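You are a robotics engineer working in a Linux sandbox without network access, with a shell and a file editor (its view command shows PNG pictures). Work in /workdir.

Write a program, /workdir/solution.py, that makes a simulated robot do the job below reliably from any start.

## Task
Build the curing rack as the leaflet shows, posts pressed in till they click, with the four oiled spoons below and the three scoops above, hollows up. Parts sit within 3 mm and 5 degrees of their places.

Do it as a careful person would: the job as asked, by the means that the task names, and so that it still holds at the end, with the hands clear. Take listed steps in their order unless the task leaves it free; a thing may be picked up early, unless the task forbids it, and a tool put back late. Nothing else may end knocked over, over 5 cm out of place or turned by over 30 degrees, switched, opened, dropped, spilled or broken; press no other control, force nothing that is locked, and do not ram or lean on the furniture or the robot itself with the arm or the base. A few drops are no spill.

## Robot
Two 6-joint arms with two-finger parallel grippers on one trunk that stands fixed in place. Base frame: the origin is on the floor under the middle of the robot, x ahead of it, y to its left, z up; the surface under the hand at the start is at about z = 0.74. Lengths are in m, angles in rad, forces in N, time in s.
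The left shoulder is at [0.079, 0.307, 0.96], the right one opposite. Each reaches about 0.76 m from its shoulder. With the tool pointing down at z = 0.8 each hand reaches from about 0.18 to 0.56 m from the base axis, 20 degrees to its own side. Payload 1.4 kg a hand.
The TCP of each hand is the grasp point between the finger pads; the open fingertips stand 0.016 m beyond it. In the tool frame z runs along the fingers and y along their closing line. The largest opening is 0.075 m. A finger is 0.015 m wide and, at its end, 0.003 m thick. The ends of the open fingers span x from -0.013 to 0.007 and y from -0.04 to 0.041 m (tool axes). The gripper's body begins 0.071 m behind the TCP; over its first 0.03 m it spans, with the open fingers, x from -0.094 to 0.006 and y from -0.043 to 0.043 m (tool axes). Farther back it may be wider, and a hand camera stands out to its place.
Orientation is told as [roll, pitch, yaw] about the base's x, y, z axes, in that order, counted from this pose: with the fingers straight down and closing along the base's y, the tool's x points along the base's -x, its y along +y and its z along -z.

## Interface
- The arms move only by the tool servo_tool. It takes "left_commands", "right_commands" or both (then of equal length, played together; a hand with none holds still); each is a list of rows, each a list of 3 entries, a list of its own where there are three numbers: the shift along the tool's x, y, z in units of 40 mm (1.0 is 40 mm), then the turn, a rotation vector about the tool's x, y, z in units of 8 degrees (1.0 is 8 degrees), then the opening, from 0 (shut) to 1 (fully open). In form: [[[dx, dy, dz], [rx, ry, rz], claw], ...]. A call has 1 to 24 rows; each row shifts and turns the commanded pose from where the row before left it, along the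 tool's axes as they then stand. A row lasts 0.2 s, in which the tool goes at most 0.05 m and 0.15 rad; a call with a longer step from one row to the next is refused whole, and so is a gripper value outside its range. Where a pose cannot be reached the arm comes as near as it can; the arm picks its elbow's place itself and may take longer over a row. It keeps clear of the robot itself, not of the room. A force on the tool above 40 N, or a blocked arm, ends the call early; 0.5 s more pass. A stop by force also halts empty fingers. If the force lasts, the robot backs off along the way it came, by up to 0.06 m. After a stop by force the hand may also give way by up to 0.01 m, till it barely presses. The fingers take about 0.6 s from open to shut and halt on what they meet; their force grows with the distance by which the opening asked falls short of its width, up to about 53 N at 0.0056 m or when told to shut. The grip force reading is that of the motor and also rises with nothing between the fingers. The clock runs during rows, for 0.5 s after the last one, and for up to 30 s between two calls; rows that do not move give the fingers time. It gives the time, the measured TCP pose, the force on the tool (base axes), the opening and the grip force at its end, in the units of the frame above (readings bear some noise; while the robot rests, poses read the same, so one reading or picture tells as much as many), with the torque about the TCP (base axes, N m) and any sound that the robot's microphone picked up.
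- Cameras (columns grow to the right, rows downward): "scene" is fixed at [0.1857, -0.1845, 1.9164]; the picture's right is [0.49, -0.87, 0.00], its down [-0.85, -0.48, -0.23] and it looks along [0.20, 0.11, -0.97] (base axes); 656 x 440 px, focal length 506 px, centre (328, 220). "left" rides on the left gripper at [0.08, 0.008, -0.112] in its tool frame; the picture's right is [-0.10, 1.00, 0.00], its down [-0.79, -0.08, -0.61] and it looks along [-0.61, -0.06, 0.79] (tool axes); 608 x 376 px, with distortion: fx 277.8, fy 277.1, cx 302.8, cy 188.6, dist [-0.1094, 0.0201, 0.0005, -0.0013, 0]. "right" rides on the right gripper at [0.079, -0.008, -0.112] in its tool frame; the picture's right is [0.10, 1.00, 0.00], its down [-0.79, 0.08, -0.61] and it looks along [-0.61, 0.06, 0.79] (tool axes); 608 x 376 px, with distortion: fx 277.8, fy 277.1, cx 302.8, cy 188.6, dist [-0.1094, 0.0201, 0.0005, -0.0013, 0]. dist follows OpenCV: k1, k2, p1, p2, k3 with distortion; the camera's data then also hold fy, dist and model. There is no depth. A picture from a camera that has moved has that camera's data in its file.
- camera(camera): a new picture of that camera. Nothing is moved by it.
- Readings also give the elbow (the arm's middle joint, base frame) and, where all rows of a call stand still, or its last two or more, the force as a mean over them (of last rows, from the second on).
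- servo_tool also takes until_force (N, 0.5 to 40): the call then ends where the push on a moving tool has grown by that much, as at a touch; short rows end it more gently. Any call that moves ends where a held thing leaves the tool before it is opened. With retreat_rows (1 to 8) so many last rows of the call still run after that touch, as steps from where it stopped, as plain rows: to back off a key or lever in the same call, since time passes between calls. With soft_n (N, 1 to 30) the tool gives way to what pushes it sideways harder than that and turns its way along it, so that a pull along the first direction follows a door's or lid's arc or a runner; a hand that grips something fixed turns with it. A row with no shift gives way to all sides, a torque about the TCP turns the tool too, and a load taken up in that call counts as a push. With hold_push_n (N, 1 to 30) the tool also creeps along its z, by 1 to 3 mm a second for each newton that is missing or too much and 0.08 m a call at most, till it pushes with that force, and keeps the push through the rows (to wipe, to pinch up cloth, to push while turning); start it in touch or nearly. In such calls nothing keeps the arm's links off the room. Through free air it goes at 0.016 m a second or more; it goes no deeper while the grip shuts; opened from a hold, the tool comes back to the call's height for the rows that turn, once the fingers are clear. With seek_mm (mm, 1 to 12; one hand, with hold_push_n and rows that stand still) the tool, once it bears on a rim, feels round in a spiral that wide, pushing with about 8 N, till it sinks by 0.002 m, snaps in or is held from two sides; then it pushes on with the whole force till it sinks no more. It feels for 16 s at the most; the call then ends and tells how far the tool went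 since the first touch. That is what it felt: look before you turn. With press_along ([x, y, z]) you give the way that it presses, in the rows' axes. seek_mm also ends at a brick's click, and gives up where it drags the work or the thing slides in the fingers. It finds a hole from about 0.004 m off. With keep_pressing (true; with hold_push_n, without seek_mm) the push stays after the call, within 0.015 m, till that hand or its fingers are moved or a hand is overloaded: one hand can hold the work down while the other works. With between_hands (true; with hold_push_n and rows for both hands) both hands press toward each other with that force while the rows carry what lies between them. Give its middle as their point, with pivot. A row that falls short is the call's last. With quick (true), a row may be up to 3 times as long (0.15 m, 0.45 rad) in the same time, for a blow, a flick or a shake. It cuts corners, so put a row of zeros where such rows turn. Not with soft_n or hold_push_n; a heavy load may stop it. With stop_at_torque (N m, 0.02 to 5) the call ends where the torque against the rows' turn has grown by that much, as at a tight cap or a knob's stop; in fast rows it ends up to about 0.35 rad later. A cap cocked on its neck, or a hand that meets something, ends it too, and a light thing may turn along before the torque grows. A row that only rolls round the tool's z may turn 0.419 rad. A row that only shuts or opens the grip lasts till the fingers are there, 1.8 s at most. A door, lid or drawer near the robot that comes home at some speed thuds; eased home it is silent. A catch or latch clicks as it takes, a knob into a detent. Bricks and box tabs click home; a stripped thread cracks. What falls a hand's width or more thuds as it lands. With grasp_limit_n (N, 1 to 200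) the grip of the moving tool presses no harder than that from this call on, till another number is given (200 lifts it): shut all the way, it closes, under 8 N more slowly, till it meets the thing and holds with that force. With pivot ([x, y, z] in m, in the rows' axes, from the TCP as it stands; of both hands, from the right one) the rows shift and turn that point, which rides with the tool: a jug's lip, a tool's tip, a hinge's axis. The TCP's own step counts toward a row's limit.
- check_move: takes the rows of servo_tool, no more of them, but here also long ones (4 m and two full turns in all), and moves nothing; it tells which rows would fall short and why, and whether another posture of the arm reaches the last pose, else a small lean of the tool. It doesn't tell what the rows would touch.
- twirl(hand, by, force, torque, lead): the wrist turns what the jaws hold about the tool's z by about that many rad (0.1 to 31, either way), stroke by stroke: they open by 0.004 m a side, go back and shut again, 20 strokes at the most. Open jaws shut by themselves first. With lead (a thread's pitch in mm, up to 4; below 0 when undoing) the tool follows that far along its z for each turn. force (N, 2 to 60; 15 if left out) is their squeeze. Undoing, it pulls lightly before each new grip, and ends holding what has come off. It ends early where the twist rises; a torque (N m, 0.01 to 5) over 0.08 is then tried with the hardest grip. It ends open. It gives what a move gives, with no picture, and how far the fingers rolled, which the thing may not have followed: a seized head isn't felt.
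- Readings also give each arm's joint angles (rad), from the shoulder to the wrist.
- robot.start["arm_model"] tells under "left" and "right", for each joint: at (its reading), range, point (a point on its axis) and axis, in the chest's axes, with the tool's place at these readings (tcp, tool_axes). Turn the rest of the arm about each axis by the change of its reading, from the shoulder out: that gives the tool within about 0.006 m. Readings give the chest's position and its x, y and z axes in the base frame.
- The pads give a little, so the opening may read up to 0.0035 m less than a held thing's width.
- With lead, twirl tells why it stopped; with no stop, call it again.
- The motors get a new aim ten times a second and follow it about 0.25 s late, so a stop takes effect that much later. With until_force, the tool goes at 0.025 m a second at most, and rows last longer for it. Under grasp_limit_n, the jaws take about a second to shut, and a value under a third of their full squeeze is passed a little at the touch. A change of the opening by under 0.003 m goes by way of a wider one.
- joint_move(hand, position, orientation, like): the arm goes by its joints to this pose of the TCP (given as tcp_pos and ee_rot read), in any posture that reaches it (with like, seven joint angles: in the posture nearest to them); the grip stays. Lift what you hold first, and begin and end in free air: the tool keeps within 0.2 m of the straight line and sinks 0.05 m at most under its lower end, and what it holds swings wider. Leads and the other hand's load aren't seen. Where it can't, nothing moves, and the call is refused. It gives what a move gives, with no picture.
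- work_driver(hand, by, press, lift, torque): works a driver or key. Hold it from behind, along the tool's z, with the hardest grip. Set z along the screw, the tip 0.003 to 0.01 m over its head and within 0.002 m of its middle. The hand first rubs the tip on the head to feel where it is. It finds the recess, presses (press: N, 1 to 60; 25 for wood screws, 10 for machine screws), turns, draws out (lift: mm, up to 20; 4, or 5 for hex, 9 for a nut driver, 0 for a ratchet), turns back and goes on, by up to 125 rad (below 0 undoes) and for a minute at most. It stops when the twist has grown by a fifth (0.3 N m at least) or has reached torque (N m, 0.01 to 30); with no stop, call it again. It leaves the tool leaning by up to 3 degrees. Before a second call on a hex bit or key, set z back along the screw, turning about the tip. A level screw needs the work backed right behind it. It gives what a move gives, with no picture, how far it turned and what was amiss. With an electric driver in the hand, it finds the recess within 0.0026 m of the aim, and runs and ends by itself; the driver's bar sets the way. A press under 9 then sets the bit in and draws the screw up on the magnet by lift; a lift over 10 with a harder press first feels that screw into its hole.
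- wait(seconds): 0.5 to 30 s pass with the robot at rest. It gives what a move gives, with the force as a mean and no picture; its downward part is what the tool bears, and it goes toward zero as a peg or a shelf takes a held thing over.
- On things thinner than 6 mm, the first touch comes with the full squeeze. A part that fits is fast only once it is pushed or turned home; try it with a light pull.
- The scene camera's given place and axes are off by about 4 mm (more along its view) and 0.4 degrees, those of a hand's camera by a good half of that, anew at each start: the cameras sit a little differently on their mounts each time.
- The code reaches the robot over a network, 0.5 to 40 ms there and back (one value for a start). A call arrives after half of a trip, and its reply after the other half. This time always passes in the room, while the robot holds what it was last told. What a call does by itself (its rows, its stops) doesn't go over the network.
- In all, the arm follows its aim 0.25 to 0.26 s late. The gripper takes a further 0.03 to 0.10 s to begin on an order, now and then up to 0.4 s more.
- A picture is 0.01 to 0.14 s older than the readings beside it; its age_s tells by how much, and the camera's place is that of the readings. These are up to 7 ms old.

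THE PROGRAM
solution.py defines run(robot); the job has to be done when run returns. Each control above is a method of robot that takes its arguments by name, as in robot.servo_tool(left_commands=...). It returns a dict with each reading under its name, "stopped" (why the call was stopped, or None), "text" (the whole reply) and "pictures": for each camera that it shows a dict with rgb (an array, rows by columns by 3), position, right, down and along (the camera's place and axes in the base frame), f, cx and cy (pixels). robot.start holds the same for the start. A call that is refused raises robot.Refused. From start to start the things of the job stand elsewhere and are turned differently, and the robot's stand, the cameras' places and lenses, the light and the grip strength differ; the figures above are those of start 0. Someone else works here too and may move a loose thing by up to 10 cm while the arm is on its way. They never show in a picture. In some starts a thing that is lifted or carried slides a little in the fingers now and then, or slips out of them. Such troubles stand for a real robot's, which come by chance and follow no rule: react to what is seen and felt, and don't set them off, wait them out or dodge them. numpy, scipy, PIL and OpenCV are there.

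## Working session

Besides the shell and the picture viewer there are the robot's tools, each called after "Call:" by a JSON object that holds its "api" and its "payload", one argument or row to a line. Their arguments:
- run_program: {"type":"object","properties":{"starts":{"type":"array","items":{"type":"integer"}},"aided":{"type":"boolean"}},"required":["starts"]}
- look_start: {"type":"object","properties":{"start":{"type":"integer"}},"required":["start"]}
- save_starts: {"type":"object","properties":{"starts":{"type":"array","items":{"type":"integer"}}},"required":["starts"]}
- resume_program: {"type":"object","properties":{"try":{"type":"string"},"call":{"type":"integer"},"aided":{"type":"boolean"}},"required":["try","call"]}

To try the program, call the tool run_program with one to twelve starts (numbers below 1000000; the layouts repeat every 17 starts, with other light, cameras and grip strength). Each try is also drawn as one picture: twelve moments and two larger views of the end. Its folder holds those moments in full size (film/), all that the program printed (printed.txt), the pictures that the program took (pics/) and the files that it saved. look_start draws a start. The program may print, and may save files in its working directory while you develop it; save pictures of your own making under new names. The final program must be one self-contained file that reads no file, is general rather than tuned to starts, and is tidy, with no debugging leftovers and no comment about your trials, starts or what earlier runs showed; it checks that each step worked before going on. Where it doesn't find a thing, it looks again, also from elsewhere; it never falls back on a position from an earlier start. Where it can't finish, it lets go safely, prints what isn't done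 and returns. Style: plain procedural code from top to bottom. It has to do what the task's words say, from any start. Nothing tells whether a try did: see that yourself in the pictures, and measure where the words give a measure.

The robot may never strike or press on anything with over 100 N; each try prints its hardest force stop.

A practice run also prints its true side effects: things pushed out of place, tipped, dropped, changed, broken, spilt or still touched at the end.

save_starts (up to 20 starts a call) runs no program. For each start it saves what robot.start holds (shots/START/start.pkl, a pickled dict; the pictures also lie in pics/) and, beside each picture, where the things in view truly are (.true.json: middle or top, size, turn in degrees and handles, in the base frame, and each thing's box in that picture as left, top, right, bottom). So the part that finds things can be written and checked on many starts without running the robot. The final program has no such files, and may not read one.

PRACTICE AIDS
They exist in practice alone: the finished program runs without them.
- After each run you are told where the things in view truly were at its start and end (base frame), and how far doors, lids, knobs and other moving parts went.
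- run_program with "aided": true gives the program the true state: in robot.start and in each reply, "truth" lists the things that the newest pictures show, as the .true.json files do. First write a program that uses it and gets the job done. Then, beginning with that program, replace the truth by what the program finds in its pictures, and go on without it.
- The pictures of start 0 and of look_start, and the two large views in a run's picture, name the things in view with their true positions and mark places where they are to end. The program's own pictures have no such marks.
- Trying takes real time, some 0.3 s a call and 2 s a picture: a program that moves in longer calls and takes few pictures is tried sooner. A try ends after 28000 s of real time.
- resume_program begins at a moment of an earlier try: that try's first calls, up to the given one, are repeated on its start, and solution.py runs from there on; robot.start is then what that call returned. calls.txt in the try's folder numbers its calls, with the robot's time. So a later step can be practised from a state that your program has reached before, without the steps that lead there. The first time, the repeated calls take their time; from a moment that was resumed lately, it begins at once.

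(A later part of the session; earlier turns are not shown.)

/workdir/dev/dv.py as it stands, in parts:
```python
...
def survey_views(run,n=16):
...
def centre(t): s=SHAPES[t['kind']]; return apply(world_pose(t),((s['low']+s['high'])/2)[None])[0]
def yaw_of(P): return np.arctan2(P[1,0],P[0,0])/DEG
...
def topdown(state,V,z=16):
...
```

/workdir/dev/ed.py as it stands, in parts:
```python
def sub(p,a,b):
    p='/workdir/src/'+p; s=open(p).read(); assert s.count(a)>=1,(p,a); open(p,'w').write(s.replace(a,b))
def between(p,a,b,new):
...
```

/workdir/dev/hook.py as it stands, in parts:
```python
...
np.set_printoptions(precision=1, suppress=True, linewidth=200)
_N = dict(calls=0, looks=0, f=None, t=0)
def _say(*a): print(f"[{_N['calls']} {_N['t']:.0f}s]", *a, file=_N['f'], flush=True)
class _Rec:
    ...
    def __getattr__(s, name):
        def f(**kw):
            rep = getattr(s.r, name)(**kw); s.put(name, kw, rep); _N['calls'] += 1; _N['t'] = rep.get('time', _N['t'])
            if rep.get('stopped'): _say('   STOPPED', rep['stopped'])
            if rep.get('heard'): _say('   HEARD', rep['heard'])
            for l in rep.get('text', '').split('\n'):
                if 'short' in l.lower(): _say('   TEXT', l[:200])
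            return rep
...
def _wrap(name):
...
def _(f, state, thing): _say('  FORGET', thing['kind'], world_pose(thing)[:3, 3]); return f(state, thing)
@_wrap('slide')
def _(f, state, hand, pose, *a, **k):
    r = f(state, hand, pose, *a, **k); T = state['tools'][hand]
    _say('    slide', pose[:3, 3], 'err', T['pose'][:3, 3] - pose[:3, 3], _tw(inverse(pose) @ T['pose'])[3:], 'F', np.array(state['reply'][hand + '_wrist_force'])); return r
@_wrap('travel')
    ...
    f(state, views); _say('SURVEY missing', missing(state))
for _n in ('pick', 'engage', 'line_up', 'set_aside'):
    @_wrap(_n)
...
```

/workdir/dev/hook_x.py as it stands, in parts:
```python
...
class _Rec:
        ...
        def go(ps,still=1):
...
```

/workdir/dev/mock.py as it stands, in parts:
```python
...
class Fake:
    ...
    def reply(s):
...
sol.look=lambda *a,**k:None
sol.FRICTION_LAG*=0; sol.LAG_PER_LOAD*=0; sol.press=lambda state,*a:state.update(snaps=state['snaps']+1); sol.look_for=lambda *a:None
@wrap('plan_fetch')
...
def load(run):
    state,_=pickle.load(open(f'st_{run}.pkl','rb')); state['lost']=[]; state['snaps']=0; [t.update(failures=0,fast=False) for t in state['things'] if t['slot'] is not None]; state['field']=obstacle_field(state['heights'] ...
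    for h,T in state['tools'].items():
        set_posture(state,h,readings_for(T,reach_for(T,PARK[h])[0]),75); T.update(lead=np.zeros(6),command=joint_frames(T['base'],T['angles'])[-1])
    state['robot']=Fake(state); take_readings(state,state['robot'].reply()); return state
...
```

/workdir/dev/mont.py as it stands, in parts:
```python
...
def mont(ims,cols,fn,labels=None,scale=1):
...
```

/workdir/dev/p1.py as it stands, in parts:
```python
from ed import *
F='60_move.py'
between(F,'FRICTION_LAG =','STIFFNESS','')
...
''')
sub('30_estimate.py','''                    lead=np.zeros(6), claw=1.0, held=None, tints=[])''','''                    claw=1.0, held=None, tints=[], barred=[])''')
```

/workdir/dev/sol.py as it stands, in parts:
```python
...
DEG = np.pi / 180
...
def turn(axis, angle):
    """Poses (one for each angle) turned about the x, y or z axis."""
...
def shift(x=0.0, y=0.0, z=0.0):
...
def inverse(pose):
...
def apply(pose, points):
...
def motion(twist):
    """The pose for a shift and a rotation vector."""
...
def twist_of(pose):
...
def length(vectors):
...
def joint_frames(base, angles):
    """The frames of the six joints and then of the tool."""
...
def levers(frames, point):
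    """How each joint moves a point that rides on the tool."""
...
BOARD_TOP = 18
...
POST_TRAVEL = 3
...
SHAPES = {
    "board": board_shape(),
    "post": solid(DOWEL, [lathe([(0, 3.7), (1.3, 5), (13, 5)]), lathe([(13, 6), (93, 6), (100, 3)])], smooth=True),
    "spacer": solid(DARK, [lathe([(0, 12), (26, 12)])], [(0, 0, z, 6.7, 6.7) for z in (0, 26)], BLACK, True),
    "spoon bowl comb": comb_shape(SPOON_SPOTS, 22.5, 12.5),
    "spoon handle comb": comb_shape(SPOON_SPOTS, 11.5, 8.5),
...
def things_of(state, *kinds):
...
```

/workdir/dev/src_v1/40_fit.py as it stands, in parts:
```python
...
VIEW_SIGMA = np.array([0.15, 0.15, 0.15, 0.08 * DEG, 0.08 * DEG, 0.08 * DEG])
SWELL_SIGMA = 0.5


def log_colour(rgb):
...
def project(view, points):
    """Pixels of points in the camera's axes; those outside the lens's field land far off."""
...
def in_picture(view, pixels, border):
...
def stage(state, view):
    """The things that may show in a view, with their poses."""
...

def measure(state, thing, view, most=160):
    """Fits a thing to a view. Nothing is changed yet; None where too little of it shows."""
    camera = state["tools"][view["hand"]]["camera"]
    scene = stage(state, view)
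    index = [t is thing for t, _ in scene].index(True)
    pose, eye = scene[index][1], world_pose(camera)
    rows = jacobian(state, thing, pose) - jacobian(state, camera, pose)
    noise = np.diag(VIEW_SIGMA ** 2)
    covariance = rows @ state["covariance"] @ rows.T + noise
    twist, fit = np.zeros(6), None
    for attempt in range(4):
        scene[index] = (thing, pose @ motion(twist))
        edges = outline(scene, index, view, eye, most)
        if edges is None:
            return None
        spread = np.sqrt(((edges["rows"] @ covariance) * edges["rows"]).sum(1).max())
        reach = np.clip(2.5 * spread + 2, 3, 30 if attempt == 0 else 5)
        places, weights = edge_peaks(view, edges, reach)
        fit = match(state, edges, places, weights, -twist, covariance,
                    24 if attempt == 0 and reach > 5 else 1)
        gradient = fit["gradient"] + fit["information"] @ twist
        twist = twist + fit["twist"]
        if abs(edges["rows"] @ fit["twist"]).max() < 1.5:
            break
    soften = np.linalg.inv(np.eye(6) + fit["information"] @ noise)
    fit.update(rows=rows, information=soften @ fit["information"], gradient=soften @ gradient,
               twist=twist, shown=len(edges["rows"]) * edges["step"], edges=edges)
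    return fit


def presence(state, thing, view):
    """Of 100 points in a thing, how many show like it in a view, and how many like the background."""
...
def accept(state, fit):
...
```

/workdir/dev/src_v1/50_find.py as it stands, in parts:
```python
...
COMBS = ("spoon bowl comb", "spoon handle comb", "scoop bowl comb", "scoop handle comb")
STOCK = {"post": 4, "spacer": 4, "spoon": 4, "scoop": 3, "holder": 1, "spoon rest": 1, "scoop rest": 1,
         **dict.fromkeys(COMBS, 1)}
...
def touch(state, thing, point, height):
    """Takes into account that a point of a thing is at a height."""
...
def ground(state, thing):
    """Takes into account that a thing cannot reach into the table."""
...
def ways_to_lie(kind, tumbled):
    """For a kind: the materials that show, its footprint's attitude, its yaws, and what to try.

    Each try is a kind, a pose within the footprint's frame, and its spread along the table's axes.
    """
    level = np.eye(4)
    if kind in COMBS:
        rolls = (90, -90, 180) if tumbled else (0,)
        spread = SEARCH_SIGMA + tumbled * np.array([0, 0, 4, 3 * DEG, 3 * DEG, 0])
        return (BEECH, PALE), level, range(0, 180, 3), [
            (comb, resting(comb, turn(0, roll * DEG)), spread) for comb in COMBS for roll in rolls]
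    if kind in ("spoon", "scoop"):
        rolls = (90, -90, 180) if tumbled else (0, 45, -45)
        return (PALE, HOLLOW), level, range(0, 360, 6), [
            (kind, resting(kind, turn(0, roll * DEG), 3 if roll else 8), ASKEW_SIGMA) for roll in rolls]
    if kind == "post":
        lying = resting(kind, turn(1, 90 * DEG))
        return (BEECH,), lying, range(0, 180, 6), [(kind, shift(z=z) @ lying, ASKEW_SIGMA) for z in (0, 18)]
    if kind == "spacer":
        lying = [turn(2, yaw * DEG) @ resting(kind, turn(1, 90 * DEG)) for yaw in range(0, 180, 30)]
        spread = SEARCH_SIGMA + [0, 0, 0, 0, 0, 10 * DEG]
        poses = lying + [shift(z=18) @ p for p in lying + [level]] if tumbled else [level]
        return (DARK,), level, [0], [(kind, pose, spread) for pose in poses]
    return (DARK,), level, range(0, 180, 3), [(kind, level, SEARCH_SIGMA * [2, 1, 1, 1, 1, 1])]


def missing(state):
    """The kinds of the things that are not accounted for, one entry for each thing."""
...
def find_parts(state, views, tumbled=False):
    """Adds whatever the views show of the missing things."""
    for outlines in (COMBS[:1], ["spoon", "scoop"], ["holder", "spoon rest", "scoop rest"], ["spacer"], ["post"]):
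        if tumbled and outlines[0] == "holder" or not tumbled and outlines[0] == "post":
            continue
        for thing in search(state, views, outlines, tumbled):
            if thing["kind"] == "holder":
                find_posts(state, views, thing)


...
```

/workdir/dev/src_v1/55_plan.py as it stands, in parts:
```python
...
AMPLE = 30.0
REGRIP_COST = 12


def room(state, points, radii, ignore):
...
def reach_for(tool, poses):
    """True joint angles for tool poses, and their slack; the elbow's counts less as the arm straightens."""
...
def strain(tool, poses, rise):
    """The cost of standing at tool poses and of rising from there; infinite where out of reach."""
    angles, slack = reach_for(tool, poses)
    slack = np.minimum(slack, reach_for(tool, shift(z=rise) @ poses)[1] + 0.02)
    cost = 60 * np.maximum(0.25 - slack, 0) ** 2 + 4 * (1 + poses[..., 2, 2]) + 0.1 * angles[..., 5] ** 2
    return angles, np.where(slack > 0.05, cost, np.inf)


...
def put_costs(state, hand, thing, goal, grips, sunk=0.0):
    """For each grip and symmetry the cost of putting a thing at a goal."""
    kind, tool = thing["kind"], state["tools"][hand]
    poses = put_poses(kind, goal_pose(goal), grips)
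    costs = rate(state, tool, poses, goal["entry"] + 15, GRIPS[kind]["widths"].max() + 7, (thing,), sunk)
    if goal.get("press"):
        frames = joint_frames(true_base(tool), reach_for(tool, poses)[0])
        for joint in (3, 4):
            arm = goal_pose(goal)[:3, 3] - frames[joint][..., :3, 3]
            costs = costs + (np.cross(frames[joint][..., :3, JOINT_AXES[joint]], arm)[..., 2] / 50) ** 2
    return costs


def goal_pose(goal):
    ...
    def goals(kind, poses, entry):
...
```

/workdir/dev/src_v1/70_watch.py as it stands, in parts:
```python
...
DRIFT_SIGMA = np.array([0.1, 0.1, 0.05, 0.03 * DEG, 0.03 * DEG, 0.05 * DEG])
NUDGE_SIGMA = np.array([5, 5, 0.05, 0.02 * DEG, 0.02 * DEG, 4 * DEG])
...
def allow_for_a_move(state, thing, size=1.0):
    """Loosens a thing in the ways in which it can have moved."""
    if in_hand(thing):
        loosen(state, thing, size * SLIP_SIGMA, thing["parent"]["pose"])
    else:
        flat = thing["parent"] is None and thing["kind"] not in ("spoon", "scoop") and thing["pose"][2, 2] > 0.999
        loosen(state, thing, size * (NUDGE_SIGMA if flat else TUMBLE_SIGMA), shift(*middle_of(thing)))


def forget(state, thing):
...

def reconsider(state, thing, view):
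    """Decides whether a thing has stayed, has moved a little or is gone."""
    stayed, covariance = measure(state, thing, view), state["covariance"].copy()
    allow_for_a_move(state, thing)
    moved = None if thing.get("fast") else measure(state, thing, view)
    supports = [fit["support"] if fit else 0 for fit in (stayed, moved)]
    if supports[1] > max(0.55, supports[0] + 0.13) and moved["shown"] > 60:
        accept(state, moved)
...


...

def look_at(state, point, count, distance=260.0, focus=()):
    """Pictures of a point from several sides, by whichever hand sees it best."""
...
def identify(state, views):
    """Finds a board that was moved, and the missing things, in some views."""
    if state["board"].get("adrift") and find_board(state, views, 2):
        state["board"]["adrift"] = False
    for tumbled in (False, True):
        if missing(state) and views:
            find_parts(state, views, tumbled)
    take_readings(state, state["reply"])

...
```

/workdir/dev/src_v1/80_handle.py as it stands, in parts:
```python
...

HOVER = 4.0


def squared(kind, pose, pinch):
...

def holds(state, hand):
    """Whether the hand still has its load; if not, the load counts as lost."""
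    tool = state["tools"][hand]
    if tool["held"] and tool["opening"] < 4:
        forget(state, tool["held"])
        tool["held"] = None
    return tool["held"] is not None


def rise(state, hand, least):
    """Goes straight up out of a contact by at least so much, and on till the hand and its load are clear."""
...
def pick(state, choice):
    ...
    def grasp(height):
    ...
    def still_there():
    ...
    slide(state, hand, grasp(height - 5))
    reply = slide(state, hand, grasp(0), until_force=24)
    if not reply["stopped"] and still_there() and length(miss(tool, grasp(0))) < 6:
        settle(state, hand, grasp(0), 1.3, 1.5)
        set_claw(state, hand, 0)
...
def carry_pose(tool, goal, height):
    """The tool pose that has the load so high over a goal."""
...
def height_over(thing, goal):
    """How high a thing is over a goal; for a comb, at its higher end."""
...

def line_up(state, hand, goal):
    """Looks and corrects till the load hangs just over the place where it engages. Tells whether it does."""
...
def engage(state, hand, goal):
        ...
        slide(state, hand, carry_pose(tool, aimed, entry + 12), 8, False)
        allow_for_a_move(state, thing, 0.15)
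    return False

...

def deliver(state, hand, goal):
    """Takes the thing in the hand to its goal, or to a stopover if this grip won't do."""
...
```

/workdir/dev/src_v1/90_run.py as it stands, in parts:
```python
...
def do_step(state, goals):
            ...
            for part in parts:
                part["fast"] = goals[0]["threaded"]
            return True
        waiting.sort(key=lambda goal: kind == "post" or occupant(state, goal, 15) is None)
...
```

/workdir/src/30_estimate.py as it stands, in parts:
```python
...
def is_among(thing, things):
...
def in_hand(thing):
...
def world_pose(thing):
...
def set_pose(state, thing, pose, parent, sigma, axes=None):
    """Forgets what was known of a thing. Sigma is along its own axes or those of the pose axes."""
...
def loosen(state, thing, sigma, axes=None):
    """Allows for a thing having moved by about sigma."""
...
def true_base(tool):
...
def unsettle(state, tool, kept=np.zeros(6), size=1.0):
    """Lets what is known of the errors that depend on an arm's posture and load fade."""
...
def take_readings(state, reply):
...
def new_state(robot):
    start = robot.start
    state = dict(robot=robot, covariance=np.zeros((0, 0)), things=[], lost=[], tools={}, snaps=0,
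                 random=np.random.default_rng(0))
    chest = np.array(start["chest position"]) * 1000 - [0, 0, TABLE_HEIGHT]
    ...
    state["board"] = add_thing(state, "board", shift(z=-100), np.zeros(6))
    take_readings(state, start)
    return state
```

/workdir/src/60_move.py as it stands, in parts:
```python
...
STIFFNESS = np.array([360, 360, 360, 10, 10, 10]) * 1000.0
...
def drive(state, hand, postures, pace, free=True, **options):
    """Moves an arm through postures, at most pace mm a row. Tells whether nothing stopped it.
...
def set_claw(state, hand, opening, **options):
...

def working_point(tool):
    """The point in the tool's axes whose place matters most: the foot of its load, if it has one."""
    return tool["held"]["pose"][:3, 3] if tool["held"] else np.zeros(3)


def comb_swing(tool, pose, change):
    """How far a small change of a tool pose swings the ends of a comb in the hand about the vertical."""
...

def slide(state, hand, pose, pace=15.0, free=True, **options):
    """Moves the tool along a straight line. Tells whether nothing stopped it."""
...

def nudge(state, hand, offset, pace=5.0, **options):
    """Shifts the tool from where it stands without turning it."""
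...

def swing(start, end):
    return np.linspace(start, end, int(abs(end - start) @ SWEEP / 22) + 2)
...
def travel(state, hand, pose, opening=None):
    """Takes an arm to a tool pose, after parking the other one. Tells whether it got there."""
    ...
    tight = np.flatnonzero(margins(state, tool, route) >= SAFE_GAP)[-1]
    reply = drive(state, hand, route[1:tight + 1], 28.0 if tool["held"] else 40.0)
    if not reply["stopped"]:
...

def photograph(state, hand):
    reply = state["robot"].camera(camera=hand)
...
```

```bash
cd /workdir/dev; cat > p2.py <<'EOF'
from ed import *
# ---- controller
between('60_move.py','def working_point','def slide','''def working_point(tool):
    """The point in the tool's axes whose place matters most: the foot of its load, if it has one."""
    return tool["held"]["pose"][:3, 3] if tool["held"] else np.zeros(3)


''')
between('60_move.py','def nudge','def swing','''def nudge(state, hand, offset, spin=(0, 0, 0), pace=5.0):
    """Shifts the working point from where it stands, and turns the tool about it."""
    tool = state["tools"][hand]
    point = tool["pose"] @ shift(*working_point(tool))
    change = shift(*point[:3, 3]) @ motion(np.r_[offset, spin]) @ shift(*-point[:3, 3])
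    return slide(state, hand, change @ tool["pose"], pace)


def lower(state, hand, pose):
    """Goes straight down to the height of a tool pose. Keeping the tool's attitude keeps it on the line."""
    return nudge(state, hand, miss(state["tools"][hand], pose) * [0, 0, -1], pace=3.5)


def miss(tool, pose):
    """How far the working point is from where it would be at a tool pose."""
    return ((tool["pose"] - pose) @ np.r_[working_point(tool), 1])[:3]


def askew(tool, pose, leeway=1.0):
    """How far the tool is turned from a pose, about those of the table's axes where it is too far."""
    turned = twist_of(tool["pose"] @ inverse(pose))[3:]
    long_load = tool["held"] is not None and tool["held"]["kind"] in COMBS
    return turned * (abs(turned) > leeway * DEG * np.array([1.3, 1.3, 0.45 if long_load else 1.3]))


def aligned(tool, pose, within, leeway=1.0):
    return length(miss(tool, pose) * [1, 1, 0.5]) < within * leeway and not askew(tool, pose, leeway).any()


def settle(state, hand, pose, within):
    """Corrects the tool's place in small moves till it is aligned with a pose.

    The joints stick and then jump, so a move makes up for only a share of the miss.
    The share grows along an axis in which the arm doesn't yield.
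    """
    tool = state["tools"][hand]
    if length(miss(tool, pose)) > 6 or askew(tool, pose, 2).any():
        slide(state, hand, pose, 5)
    axes, shares, last = turn(2, tool["angles"][0])[:3, :3], np.full(3, 0.5), np.zeros(3)
    for _ in range(10):
        off = miss(tool, pose) @ axes
        shares = np.select([off * last > 0.6 * last ** 2, off * last < 0], [np.minimum(1.5 * shares, 1.3), 0.4], shares)
        last = off
        if aligned(tool, pose, within) or not nudge(state, hand, -axes @ (shares * off), -0.8 * askew(tool, pose)):
            break


''')
between('60_move.py','    reply = drive(state, hand, route[1:tight','def photograph','''    if drive(state, hand, route[1:tight + 1], 28.0 if tool["held"] else 40.0) and drive(state, hand, route[tight:], 15.0):
        return length(tool["pose"][:3, 3] - pose[:3, 3]) < 12
    if holds(state, hand):
        look(state, hand, [tool["held"]])
    return False


''')
sub('55_plan.py','''    return angles, np.where(slack > 0.05''','''    for place in tool["barred"]:
        cost = cost + 40 * (length(poses[..., :3, 3] - place) < 50)
    return angles, np.where(slack > 0.05''')
sub('55_plan.py','''    if goal.get("press"):
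        frames = joint_frames(true_base(tool), reach_for(tool, poses)[0])
''','''    angles = reach_for(tool, poses)[0]
    if goal["parent"]:
        costs = costs + 60 * np.maximum(STEADY_ELBOW - angles[..., 2], 0) ** 2
    if goal.get("press"):
        frames = joint_frames(true_base(tool), angles)
''')
sub('55_plan.py','REGRIP_COST = 12\n','REGRIP_COST = 12\nSTEADY_ELBOW = 1.0\n')
# ---- sight-line noise
sub('40_fit.py','SWELL_SIGMA = 0.5\n','SWELL_SIGMA = 0.5\nCARVING_SIGMA = 0.015\n')
sub('40_fit.py','''def measure(state, thing, view, most=160):
    """Fits a thing to a view. Nothing is changed yet; None where too little of it shows."""''','''def measure(state, thing, view, most=160, size_sigma=0.0):
    """Fits a thing to a view. Nothing is changed yet; None where too little of it shows.

    Size_sigma is the share by which its size, and so its distance, may mislead.
    """''')
sub('40_fit.py','''    soften = np.linalg.inv''','''    sight = size_sigma * (inverse(pose) @ eye)[:3, 3]
    noise[:3, :3] += np.outer(sight, sight)
    soften = np.linalg.inv''')
sub('40_fit.py','CARVING_SIGMA = 0.015\n','')
between('70_watch.py','def reconsider','def look_at','''def measure_moved(state, thing, view, enough):
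    """Fits a thing as having moved; a load that fits no better than enough is also tried as swung round.

    Gives the best fit and the pose that it begins from.
    """
    start, tries = thing["pose"], []
    for angle in (0, -12, 12, -25, 25, -40, 40):
        thing["pose"] = turn(1, angle * DEG) @ start
        tries.append((measure(state, thing, view, size_sigma=0.012 * in_hand(thing)), thing["pose"]))
        if not in_hand(thing) or support_of(tries[-1][0]) > enough:
            break
    thing["pose"] = start
    return max(tries, key=lambda entry: support_of(entry[0]))


def support_of(fit):
    return fit["support"] if fit else 0


def reconsider(state, thing, view):
    """Decides whether a thing has stayed, has moved a little or is gone. Gives how well it fits."""
    carved_load = in_hand(thing) and thing["kind"] in CARVED
    stayed, covariance = measure(state, thing, view, size_sigma=0.04 * carved_load), state["covariance"].copy()
    allow_for_a_move(state, thing)
    moved, start = (None, None) if thing["fast"] else measure_moved(state, thing, view, 0.7)
    if support_of(moved) > max(0.55, support_of(stayed) + 0.13) and moved["shown"] > 60:
        thing["pose"] = start
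        accept(state, moved)
        ground(state, thing)
    else:
        state["covariance"] = covariance
        if support_of(stayed) > 0.45:
            accept(state, stayed)
    support = max(support_of(stayed), support_of(moved))
    if thing is state["board"]:
        return support if stayed and stayed["shown"] > 200 else None
    like, unlike = presence(state, thing, view)
    if unlike > max(15, like) and support < 0.55 and not in_hand(thing) and not thing["fast"]:
        forget(state, thing)
    return support


def look(state, hand, focus=()):
    """Takes a picture and brings the estimate in line with it.

    A thing that fits badly, or is in focus, is also tried as having moved.
    """
    tool, board, view = state["tools"][hand], state["board"], photograph(state, hand)
    camera = world_pose(tool["camera"])
    shown = []
    for thing, pose in stage(state, view):
        if thing["slot"] is not None and thing["kind"] != "leaflet":
            points = apply(inverse(camera) @ pose, SHAPES[thing["kind"]]["points"])
            size = (in_picture(view, project(view, points), 3) / length(points) * (length(points) < 520)).sum()
            if size > 0.05:
                shown.append((-size, len(shown), thing))
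    for finger in tool["fingers"] * (tool["opening"] > 55):
        fit = measure(state, finger, view)
        if support_of(fit) > 0.45:
            accept(state, fit)
    doubtful, rack_stands = [], False
    for _, _, thing in sorted(shown):
        loosen(state, thing, DRIFT_SIGMA * (0.3 if thing["fast"] or in_hand(thing) else 1))
        fit = None if is_among(thing, focus) or in_hand(thing) else measure(state, thing, view)
        if support_of(fit) > 0.6 and fit["surprise"] < 20:
            accept(state, fit)
            rack_stands |= board is thing or board is thing["parent"] and fit["shown"] > 100
        elif is_among(thing, focus) or in_hand(thing) or fit and fit["shown"] > 60:
            doubtful.append(thing)
    board["adrift"] &= not rack_stands
    for thing in sorted(doubtful, key=lambda t: t["parent"] is not None):
        if is_among(thing, state["things"]) and not (thing["parent"] is board and board["adrift"]):
            support = reconsider(state, thing, view)
            if thing is board and support is not None:
                board["adrift"] = support < 0.4 and not rack_stands
    return view


''')
sub('50_find.py','STOCK = {','CARVED = ("spoon", "scoop")\nSTOCK = {')
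for f in ('50_find.py','55_plan.py','70_watch.py','80_handle.py'):
    p='/workdir/src/'+f; s=open(p).read()
    s=s.replace('in ("spoon", "scoop")','in CARVED').replace('["board"].get("adrift")','["board"]["adrift"]'); open(p,'w').write(s)
sub('90_run.py','["board"].get("adrift")','["board"]["adrift"]')
sub('30_estimate.py','''    take_readings(state, start)''','''    state["board"]["adrift"] = False
    take_readings(state, start)''')
sub('30_estimate.py','snaps=0,\n','snaps=0, surveys=0,\n')
sub('70_watch.py','''    for tumbled in (False, True):
        if missing(state) and views:
            find_parts(state, views, tumbled)
''','''    if missing(state) and views:
        find_parts(state, views, True)
''')
sub('70_watch.py','''    if state["board"]["adrift"] or kind in missing(state):
''','''    if (state["board"]["adrift"] or kind in missing(state)) and state["surveys"] < 4:
        state["surveys"] += 1
''')
sub('70_watch.py','bool(state["board"]["adrift"])','state["board"]["adrift"]')
between('70_watch.py','def measure_moved','def measure_moved','''def holds(state, hand):
    """Whether the hand still has its load; if not, the load counts as lost."""
    tool = state["tools"][hand]
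    if tool["held"] and tool["opening"] < 4:
        forget(state, tool["held"])
        tool["held"] = None
    return tool["held"] is not None


''')
between('80_handle.py','def holds','def rise','')
sub('50_find.py','rolls = (90, -90, 180) if tumbled else (0,)','rolls = (0, 90, -90, 180) if tumbled else (0,)')
sub('50_find.py','rolls = (90, -90, 180) if tumbled else (0, 45, -45)','rolls = (0, 45, -45, 90, -90, 180) if tumbled else (0, 45, -45)')
sub('50_find.py','poses = lying + [shift(z=18) @ p for p in lying + [level]] if tumbled else [level]','poses = [shift(z=z) @ pose for z in (0, BOARD_TOP) for pose in [level] + lying] if tumbled else [level]')
sub('50_find.py','if tumbled and outlines[0] == "holder" or not tumbled and outlines[0] == "post":','if not tumbled and outlines[0] == "post":')
# ---- handling
sub('80_handle.py','''    reply = slide(state, hand, grasp(0), until_force=24)
    if not reply["stopped"] and still_there() and length(miss(tool, grasp(0))) < 6:
        settle(state, hand, grasp(0), 1.3, 1.5)''','''    if slide(state, hand, grasp(0), until_force=24) and still_there() and length(miss(tool, grasp(0))) < 8:
        settle(state, hand, grasp(0), 1.5)''')
between('80_handle.py','def line_up','def deliver','''def line_up(state, hand, goal, height):
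    """Looks and corrects till the load hangs at a height over a goal. Tells whether it does."""
    tool = state["tools"][hand]
    within = {"spacer": 1.2, "spoon": 0.9}.get(goal["kind"], 0.7) if goal["parent"] else 3.0
    for attempt in range(5):
        if not holds(state, hand):
            return False
        look(state, hand, [tool["held"], state["board"]])
        pose = carry_pose(tool, goal, height)
        if state["board"]["adrift"] or reach_for(tool, pose)[1] < 0.02 or length(miss(tool, pose)[:2]) > 25:
            return False
        if aligned(tool, pose, within, 1.1 + 0.3 * attempt):
            return True
        settle(state, hand, pose, within)
    return False


def feel(state, hand, goal):
    """How high the load is over a goal while it may be bearing on something, which bends the arm."""
    tool = state["tools"][hand]
    unsettle(state, tool, size=4)
    if tool["held"]["kind"] in COMBS:
        loosen(state, tool["held"], COMB_SWING_SIGMA, tool["pose"])
    look(state, hand, [tool["held"], state["board"]])
    unsettle(state, tool)
    return height_over(tool["held"], goal)


def engage(state, hand, goal):
    """Gets a post into its hole, or a comb or spacer onto the posts. Tells whether it is in."""
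    tool = state["tools"][hand]
    thing, entry = tool["held"], goal["entry"]
    stages = {"post": [(8, 2.5)], "spacer": [(11, 5)]}.get(goal["kind"], [(10, 4.5), (22, 12)])
    for attempt in range(6):
        aimed = dict(goal, pose=shift(*state["random"].normal(0, 1.2 * (attempt > 1), 2)) @ goal["pose"])
        if thing["kind"] not in CARVED:
            allow_for_a_move(state, thing, 0.15)
        if not line_up(state, hand, aimed, entry + HOVER):
            return False
        snaps = state["snaps"]
        for depth, enough in stages:
            lower(state, hand, carry_pose(tool, aimed, entry - depth))
            if not holds(state, hand):
                return False
            if state["snaps"] == snaps and feel(state, hand, goal) > entry - enough:
                break
        else:
            return True
        if thing["kind"] == "post":
            allow_for_a_move(state, thing, 0.3)
            touch(state, thing, world_pose(thing)[:3, 3], BOARD_TOP)
            look(state, hand)
        slide(state, hand, carry_pose(tool, aimed, max(height_over(thing, goal), entry)), 5, False)
        slide(state, hand, carry_pose(tool, aimed, entry + 12), 8, False)
    return False


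def press(state, hand, goal):
    """Pushes the post in the hand home with growing force, keeping it upright, till it clicks."""
    tool, snaps = state["tools"][hand], state["snaps"]
    for forces in ((7, 11, 15, 19, 23), (14, 21, 27, 33)):
        angles = reach_for(tool, carry_pose(tool, goal, POST_TRAVEL - 1))[0]
        give = levers(joint_frames(true_base(tool), angles), goal_pose(goal)[:3, 3])[:, 2] / STIFFNESS
        for force in forces:
            if not drive(state, hand, [angles - force * give], 10, False) or state["snaps"] > snaps:
                break
        if not holds(state, hand):
            break
        drive(state, hand, [reach_for(tool, carry_pose(tool, goal, 0))[0]], 10, False)
        if state["snaps"] > snaps or feel(state, hand, goal) > goal["entry"] - 2.5:
            break


def plug(state, hand, goal):
    """Sets the post in the hand into a hole and, if the goal says so, presses it home. Tells whether it is in."""
    tool, snaps = state["tools"][hand], state["snaps"]
    if not engage(state, hand, goal):
        return False
    slide(state, hand, carry_pose(tool, goal, POST_TRAVEL), 8, False)
    if holds(state, hand) and goal["press"] and state["snaps"] == snaps:
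        press(state, hand, goal)
    if not holds(state, hand):
        return False
    tool["held"]["fast"] = state["snaps"] > snaps
    return tool["held"]["fast"] or feel(state, hand, goal) < goal["entry"] - 2.5


def thread(state, hand, goal):
    """Slides the comb or spacer in the hand down the posts. Tells whether it is on them."""
    tool = state["tools"][hand]
    if not engage(state, hand, goal):
        return False
    for _ in range(3):
        slide(state, hand, carry_pose(tool, goal, 0), 8, False, until_force=24)
        if not holds(state, hand):
            return False
        height = feel(state, hand, goal)
        if height < 8:
            tool["held"]["fast"] = True
            break
        slide(state, hand, carry_pose(tool, goal, height), 5, False)
    return holds(state, hand)


def lay(state, hand, goal):
    """Lowers the thing in the hand onto the table, the board or its notches. Tells whether it is down."""
    tool = state["tools"][hand]
    bedded = goal["parent"] and goal["kind"] in CARVED
    if not line_up(state, hand, goal, goal["entry"] + HOVER):
        return False
    for _ in range(3):
        if bedded:
            lower(state, hand, carry_pose(tool, goal, 3.5))
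            if not line_up(state, hand, goal, 3.5):
                return False
        lower(state, hand, carry_pose(tool, goal, 0))
        if not bedded or not holds(state, hand) or length(miss(tool, carry_pose(tool, goal, 0))[:2]) < 1.2:
            break
    return holds(state, hand) and feel(state, hand, goal) < 9


def put(state, hand, goal):
    """Sets the thing in the hand down at a goal and lets go. Tells whether it did."""
    tool = state["tools"][hand]
    thing = tool["held"]
    if not travel(state, hand, carry_pose(tool, goal, goal["entry"] + 14)) or not holds(state, hand):
        return False
    if not (plug if thing["kind"] == "post" else thread if goal["threaded"] else lay)(state, hand, goal):
        if tool["held"] and height_over(thing, goal) < goal["entry"] + 2:
            rise(state, hand, 20)
        return False
    pose, sigma = goal_pose(goal), np.repeat([0.3, 0.5 * DEG] if thing["fast"] else [1.2, 2 * DEG], 3)
    if not goal["threaded"]:
        pose = shift(*(world_pose(thing) - pose)[:2, 3]) @ pose
        sigma[[2, 4]] = 0.4, 0.5 * DEG
    elif not thing["fast"]:
        pose = shift(z=POST_TRAVEL) @ pose if thing["kind"] == "post" else world_pose(thing)
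    set_claw(state, hand, tool["opening"] + 10)
    tool["held"] = None
    set_pose(state, thing, pose, goal["parent"], sigma)
    if goal["parent"]:
        loosen(state, state["board"], NUDGE_SIGMA / 4)
    rise(state, hand, 35)
    look(state, hand, [thing, state["board"]])
    return True


''')
sub('80_handle.py','HOVER = 4.0\n','HOVER = 4.0\nCOMB_SWING_SIGMA = np.array([0.5, 0, 1, 0, 4 * DEG, 0])\n')
sub('80_handle.py','''        if thing["kind"] not in CARVED:
            allow_for_a_move(state, thing, 0.15)
''','''        allow_for_a_move(state, thing, 0.15)
''')
sub('90_run.py','''                part["fast"] = goals[0]["threaded"]
''','''                part["fast"] = True
''')
EOF
python p2.py && cd .. && ./build.sh && python -c "
import sys; sys.path.insert(0,'dev'); import sol"; grep -n "BEDDED_SIGMA\|\.get(" src/*.py
```

```text
src/30_estimate.py:114:            result[:, thing["slot"]] = adjoint(back @ world_pose(thing)) @ thing.get("jacobian", np.eye(6))
src/30_estimate.py:148:    state["snaps"] += any(sound in str(reply.get("heard")) for sound in ("snap", "click"))
src/50_find.py:14:BEDDED_SIGMA = np.array([0.4, 0.4, 0.4, 0.4 * DEG, 0.4 * DEG, 0.3 * DEG])
src/55_plan.py:150:    for yaw, roll, spare, extra in SQUARE + skewed * SKEWED.get(family, []):
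src/55_plan.py:178:    if goal.get("press"):
src/55_plan.py:193:    turns = {"spacer": [0], "post": [0], "spoon": range(0, 360, 30), "scoop": range(0, 360, 30)}.get(kind, range(0, 180, 15))
src/80_handle.py:81:    within = {"spacer": 1.2, "spoon": 0.9}.get(goal["kind"], 0.7) if goal["parent"] else 3.0
src/80_handle.py:110:    stages = {"post": [(8, 2.5)], "spacer": [(11, 5)]}.get(goal["kind"], [(10, 4.5), (22, 12)])
```

```bash
cd /workdir/dev; cat > p3.py <<'EOF'
from ed import *
sub('70_watch.py','rack_stands |= board is thing or board is thing["parent"] and fit["shown"] > 100','rack_stands |= is_among(board, (thing, thing["parent"])) and fit["shown"] > 100')
sub('70_watch.py','or in_hand(thing) or fit and fit["shown"] > 60:','or in_hand(thing) or fit and fit["shown"] > 60 and not thing["fast"]:')
sub('70_watch.py','moved, start = (None, None) if thing["fast"] else measure_moved(state, thing, view, 0.7)','moved, start = measure_moved(state, thing, view)')
sub('70_watch.py','def measure_moved(state, thing, view, enough):','def measure_moved(state, thing, view):')
sub('70_watch.py','a load that fits no better than enough is also tried','a load that fits badly is also tried')
sub('70_watch.py','support_of(tries[-1][0]) > enough','support_of(tries[-1][0]) > 0.7')
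sub('80_handle.py','[0.3, 0.5 * DEG] if thing["fast"]','[0.4, 0.5 * DEG] if thing["fast"]')
sub('50_find.py','BEDDED_SIGMA = np.array([0.4, 0.4, 0.4, 0.4 * DEG, 0.4 * DEG, 0.3 * DEG])\n','')
EOF
python p3.py
python - <<'EOF'
s=open('mock.py').read()
s=s.replace("sol.FRICTION_LAG*=0; sol.LAG_PER_LOAD*=0; ","").replace("T.update(lead=np.zeros(6),","T.update(barred=[],aim=T['angles'],").replace("state['snaps']=0;","state['snaps']=0; state['surveys']=0; state['board']['adrift']=False;")
open('mock.py','w').write(s)
s=open('hook.py').read()
s=s.replace("if rep.get('stopped'):","if _N['t'] > _CAP: raise TimeoutError('cap')\n            if rep.get('stopped'):").replace("_N = dict(","_CAP = 2300\n_N = dict(")
s=s.replace("if 'short' in l.lower():","if 'out of reach' in l.lower():")
s=s.replace("for _n in ('pick', 'engage', 'line_up', 'set_aside'):","for _n in ('pick', 'engage', 'line_up', 'set_aside', 'thread', 'lay', 'plug'):")
s=s.replace("""@_wrap('slide')
def _(f, state, hand, pose, *a, **k):
    r = f(state, hand, pose, *a, **k); T = state['tools'][hand]
""","""@_wrap('settle')
def _(f, state, hand, pose, *a):
    T = state['tools'][hand]; m0 = miss(T, pose); c0 = _N['calls']; _N['quiet'] = 1; f(state, hand, pose, *a); _N['quiet'] = 0
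    _say('    settle', m0, '->', miss(T, pose), twist_of(T['pose'] @ inverse(pose))[3:] / DEG, 'n', _N['calls'] - c0, f"e{T['angles'][2]:.2f}")
@_wrap('lower')
def _(f, state, hand, pose):
    T = state['tools'][hand]; m0 = miss(T, pose); _N['quiet'] = 1; r = f(state, hand, pose); _N['quiet'] = 0
    _say('    lower', m0, '->', miss(T, pose), twist_of(T['pose'] @ inverse(pose))[3:] / DEG, 'F', np.array(state['reply'][hand + '_wrist_force'])); return r
@_wrap('slide')
def _(f, state, hand, pose, *a, **k):
    r = f(state, hand, pose, *a, **k); T = state['tools'][hand]
    if _N.get('quiet'): return r
""")
open('hook.py','w').write(s)
EOF
cd ..; ./build.sh; cd dev; (python mock.py 006_start34 006_start35 006_start36 006_start37 006_start42 > o.txt 2>&1 & python mock.py 007_start45 007_start50 007_start43 007_start44 007_start46 > o1.txt 2>&1; wait); cat o.txt o1.txt | cut -c1-700
```

```text
34 38s sim 615s pos:r6 pos:r1 pos:r0 pos:r0 spo:r2 spo:r0 spo:r4 spo:l2 spo:l1 spo:l3 spa:l2 spa:l0 spa:r0 FAILspacer[[598.0, 12.0]] FAILspacer[[598.0, 12.0]] FAILspacer[[598.0, 12.0]] FAILspacer[[598.0, 12.0]] FAILspacer[[598.0, 12.0]] FAILspacer[[598.0, 12.0]] FAILspacer[[598.0, 12.0]] FAILspacer[[598.0, 12.0]] FAILspacer[[598.0, 12.0]] FAILspacer[[598.0, 12.0]] FAILspacer[[598.0, 12.0]] FAILspacer[[598.0, 12.0]] FAILspacer[[598.0, 12.0]] FAILspacer[[598.0, 12.0]] FAILspacer[[598.0, 12.0]]
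35 39s sim 634s pos:r8 pos:r4 pos:r0 pos:r0 spo:r2 spo:r0 spo:l2> spo:r1 spo:l1 spo:l1 spo:l1 spa:l0 spa:l0 spa:r0 spa:r0 sco:r1 sco:r0 sco:l1 sco:l7s sco:l7s
36 44s sim 685s pos:l12 NOROUTEl[260. 340. 280.][ 337. -342.  135.]12,0 !pick pos:r13 pos:r9 pos:r0 pos:r0 spo:l1 spo:r2 spo:r1 spo:l1 spo:l5 spo:l3> spo:l1 spa:l0 spa:l0 spa:r1 spa:l1 sco:r2 sco:r1 sco:l4> sco:r2 sco:l11s sco:l1
37 34s sim 590s pos:r4 pos:r2 pos:r0 pos:r0 spo:r1 spo:r0 spo:l3 spo:l1 spo:l1 spo:l1 spa:l0 spa:l0 spa:r0 spa:r0 sco:r1 sco:r0 sco:l1 sco:l2 sco:l1
42 48s sim 786s pos:r11 pos:r6 pos:r1 pos:r0 spo:l3 spo:r1 spo:l2> spo:r1 spo:l1 spo:l1 spo:l1 spa:l0 spa:l0 spa:r1 spa:l1 sco:r3 sco:r1 sco:l1 sco:l10s FAILscoop[[581.0, 436.0]] FAILscoop[[581.0, 436.0]] FAILscoop[[581.0, 436.0]] FAILscoop[[581.0, 436.0]] FAILscoop[[581.0, 436.0]] FAILscoop[[581.0, 436.0]] FAILscoop[[581.0, 436.0]] FAILscoop[[581.0, 436.0]] FAILscoop[[581.0, 436.0]] FAILscoop[[581.0, 436.0]] FAILscoop[[581.0, 436.0]] FAILscoop[[581.0, 436.0]] FAILscoop[[581.0, 436.0]]
45 40s sim 578s pos:r13 pos:r7 pos:r1 pos:r0 spo:l3 spo:r2 spo:l5 spo:l2 spo:l1 spo:l1 spa:l0 spa:l5 spa:r1 FAILspacer[[610.0, 22.0]] FAILspacer[[610.0, 22.0]] FAILspacer[[610.0, 22.0]] FAILspacer[[610.0, 22.0]] FAILspacer[[610.0, 22.0]] FAILspacer[[610.0, 22.0]] FAILspacer[[610.0, 22.0]] FAILspacer[[610.0, 22.0]] FAILspacer[[610.0, 22.0]] FAILspacer[[610.0, 22.0]] FAILspacer[[610.0, 22.0]] FAILspacer[[610.0, 22.0]] FAILspacer[[610.0, 22.0]] FAILspacer[[610.0, 22.0]] FAILspacer[[610.0, 22.0]]
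50 49s sim 750s pos:r6 pos:r3 pos:r1 pos:r0 spo:r2 spo:r0 spo:l5 spo:l1 spo:l1 spo:l1 spa:l1 spa:l0 spa:r0 spa:r0 sco:r1 sco:r0 sco:l14s sco:l9s> sco:r2 FAILscoop[[728.0, 238.0]] FAILscoop[[728.0, 238.0]] FAILscoop[[728.0, 238.0]] FAILscoop[[728.0, 238.0]] FAILscoop[[728.0, 238.0]] FAILscoop[[728.0, 238.0]] FAILscoop[[728.0, 238.0]] FAILscoop[[728.0, 238.0]] FAILscoop[[728.0, 238.0]] FAILscoop[[728.0, 238.0]] FAILscoop[[728.0, 238.0]] FAILscoop[[728.0, 238.0]]
43 36s sim 600s pos:r3 pos:r1 pos:r0 pos:r0 spo:r8 spo:r0 spo:l1 spo:l1 spo:l1 spo:l1 spa:l0 spa:r1 spa:r0 spa:r1 sco:r1 sco:r8s sco:l3 sco:l3 sco:l1
44 36s sim 627s pos:l13 NOROUTEl[260. 340. 280.][ 289. -379.  135.]12,0 !pick pos:r14 pos:r8 pos:r1 pos:r2 spo:l3 spo:r11s spo:l3 spo:l1 spo:l1 spo:l1 spa:l0 spa:l0 spa:r2 spa:r0 sco:r3 sco:r1 sco:l2 sco:l1 sco:l1
46 41s sim 683s pos:r12 pos:r4 pos:r1 pos:r0 spo:r6 spo:r1 spo:l5 spo:l2 spo:l1 spo:l3 spa:l2 spa:l0 spa:r2 spa:r0 sco:r5 sco:r1 sco:l6> sco:r2 sco:l9> sco:r2 sco:l11s
```

```bash
cd /workdir/dev; cat > t.py <<'EOF'
from dv import *
ims=[]
for run in ('006_start34','006_start42','007_start45','007_start50'):
    state,_=pickle.load(open(f'st_{run}.pkl','rb'))
    _,V=survey_views(run)
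    im=topdown(state,V)[:, 100:580]; ims.append(cv2.resize(im,None,fx=1.6,fy=1.6))
    print(run,'board',state['board']['pose'][:2,3],yaw_of(state['board']['pose']),[ (t['kind'],centre(t).round(),round(yaw_of(world_pose(t)))) for t in things_of(state,'scoop','spacer')], [t['pose'][:3,3] for t in things_of(state,'leaflet')])
mont(ims,2,'../v/a.png',['34','42','45','50'],1)
EOF
python t.py
```

```text
006_start34 board [484.38 -71.18] -94.35484199732633 [('scoop', array([615., 146.,  23.]), -6), ('scoop', array([625., 352.,  24.]), 21), ('spacer', array([598.,  12.,  13.]), -2), ('spacer', array([ 265., -103.,   13.]), 0), ('spacer', array([363.,  60.,  13.]), -4), ('spacer', array([ 253., -385.,   13.]), 0), ('scoop', array([680., 222.,  20.]), 176)] [array([697.31, -75.  ,   3.27])]
006_start42 board [466.32  42.95] -86.7579039618193 [('scoop', array([530., 309.,  23.]), -1), ('scoop', array([581., 436.,  17.]), -93), ('scoop', array([561., 591.,  10.]), -69), ('spacer', array([580.,  70.,  13.]), 0), ('spacer', array([260., 114.,  13.]), -2), ('spacer', array([334., -43.,  13.]), 2), ('spacer', array([324.,  79.,  13.]), -2)] [array([636.08,  72.08,   3.82])]
007_start45 board [467.12  56.41] -89.34576755509961 [('scoop', array([501., 562.,  10.]), -6), ('scoop', array([537., 374.,  24.]), -1), ('scoop', array([547., 273.,  18.]), -86), ('spacer', array([610.,  22.,  13.]), -6), ('spacer', array([284.,  96.,  13.]), 0), ('spacer', array([332.,  -4.,  13.]), 0), ('spacer', array([356.,  47.,  13.]), 2)] [array([676.55,  58.67,   3.91])]
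007_start50 board [473.55 -59.46] -91.04066346133747 [('scoop', array([617., 155.,  14.]), 96), ('scoop', array([728., 238.,  10.]), -75), ('scoop', array([647., 411.,  14.]), 97), ('spacer', array([ 279., -169.,   13.]), 6), ('spacer', array([277., -69.,  13.]), -2), ('spacer', array([ 327., -104.,   13.]), 4), ('spacer', array([ 257., -308.,   13.]), -2)] [array([ 667.36, -170.34,    2.71])]
```

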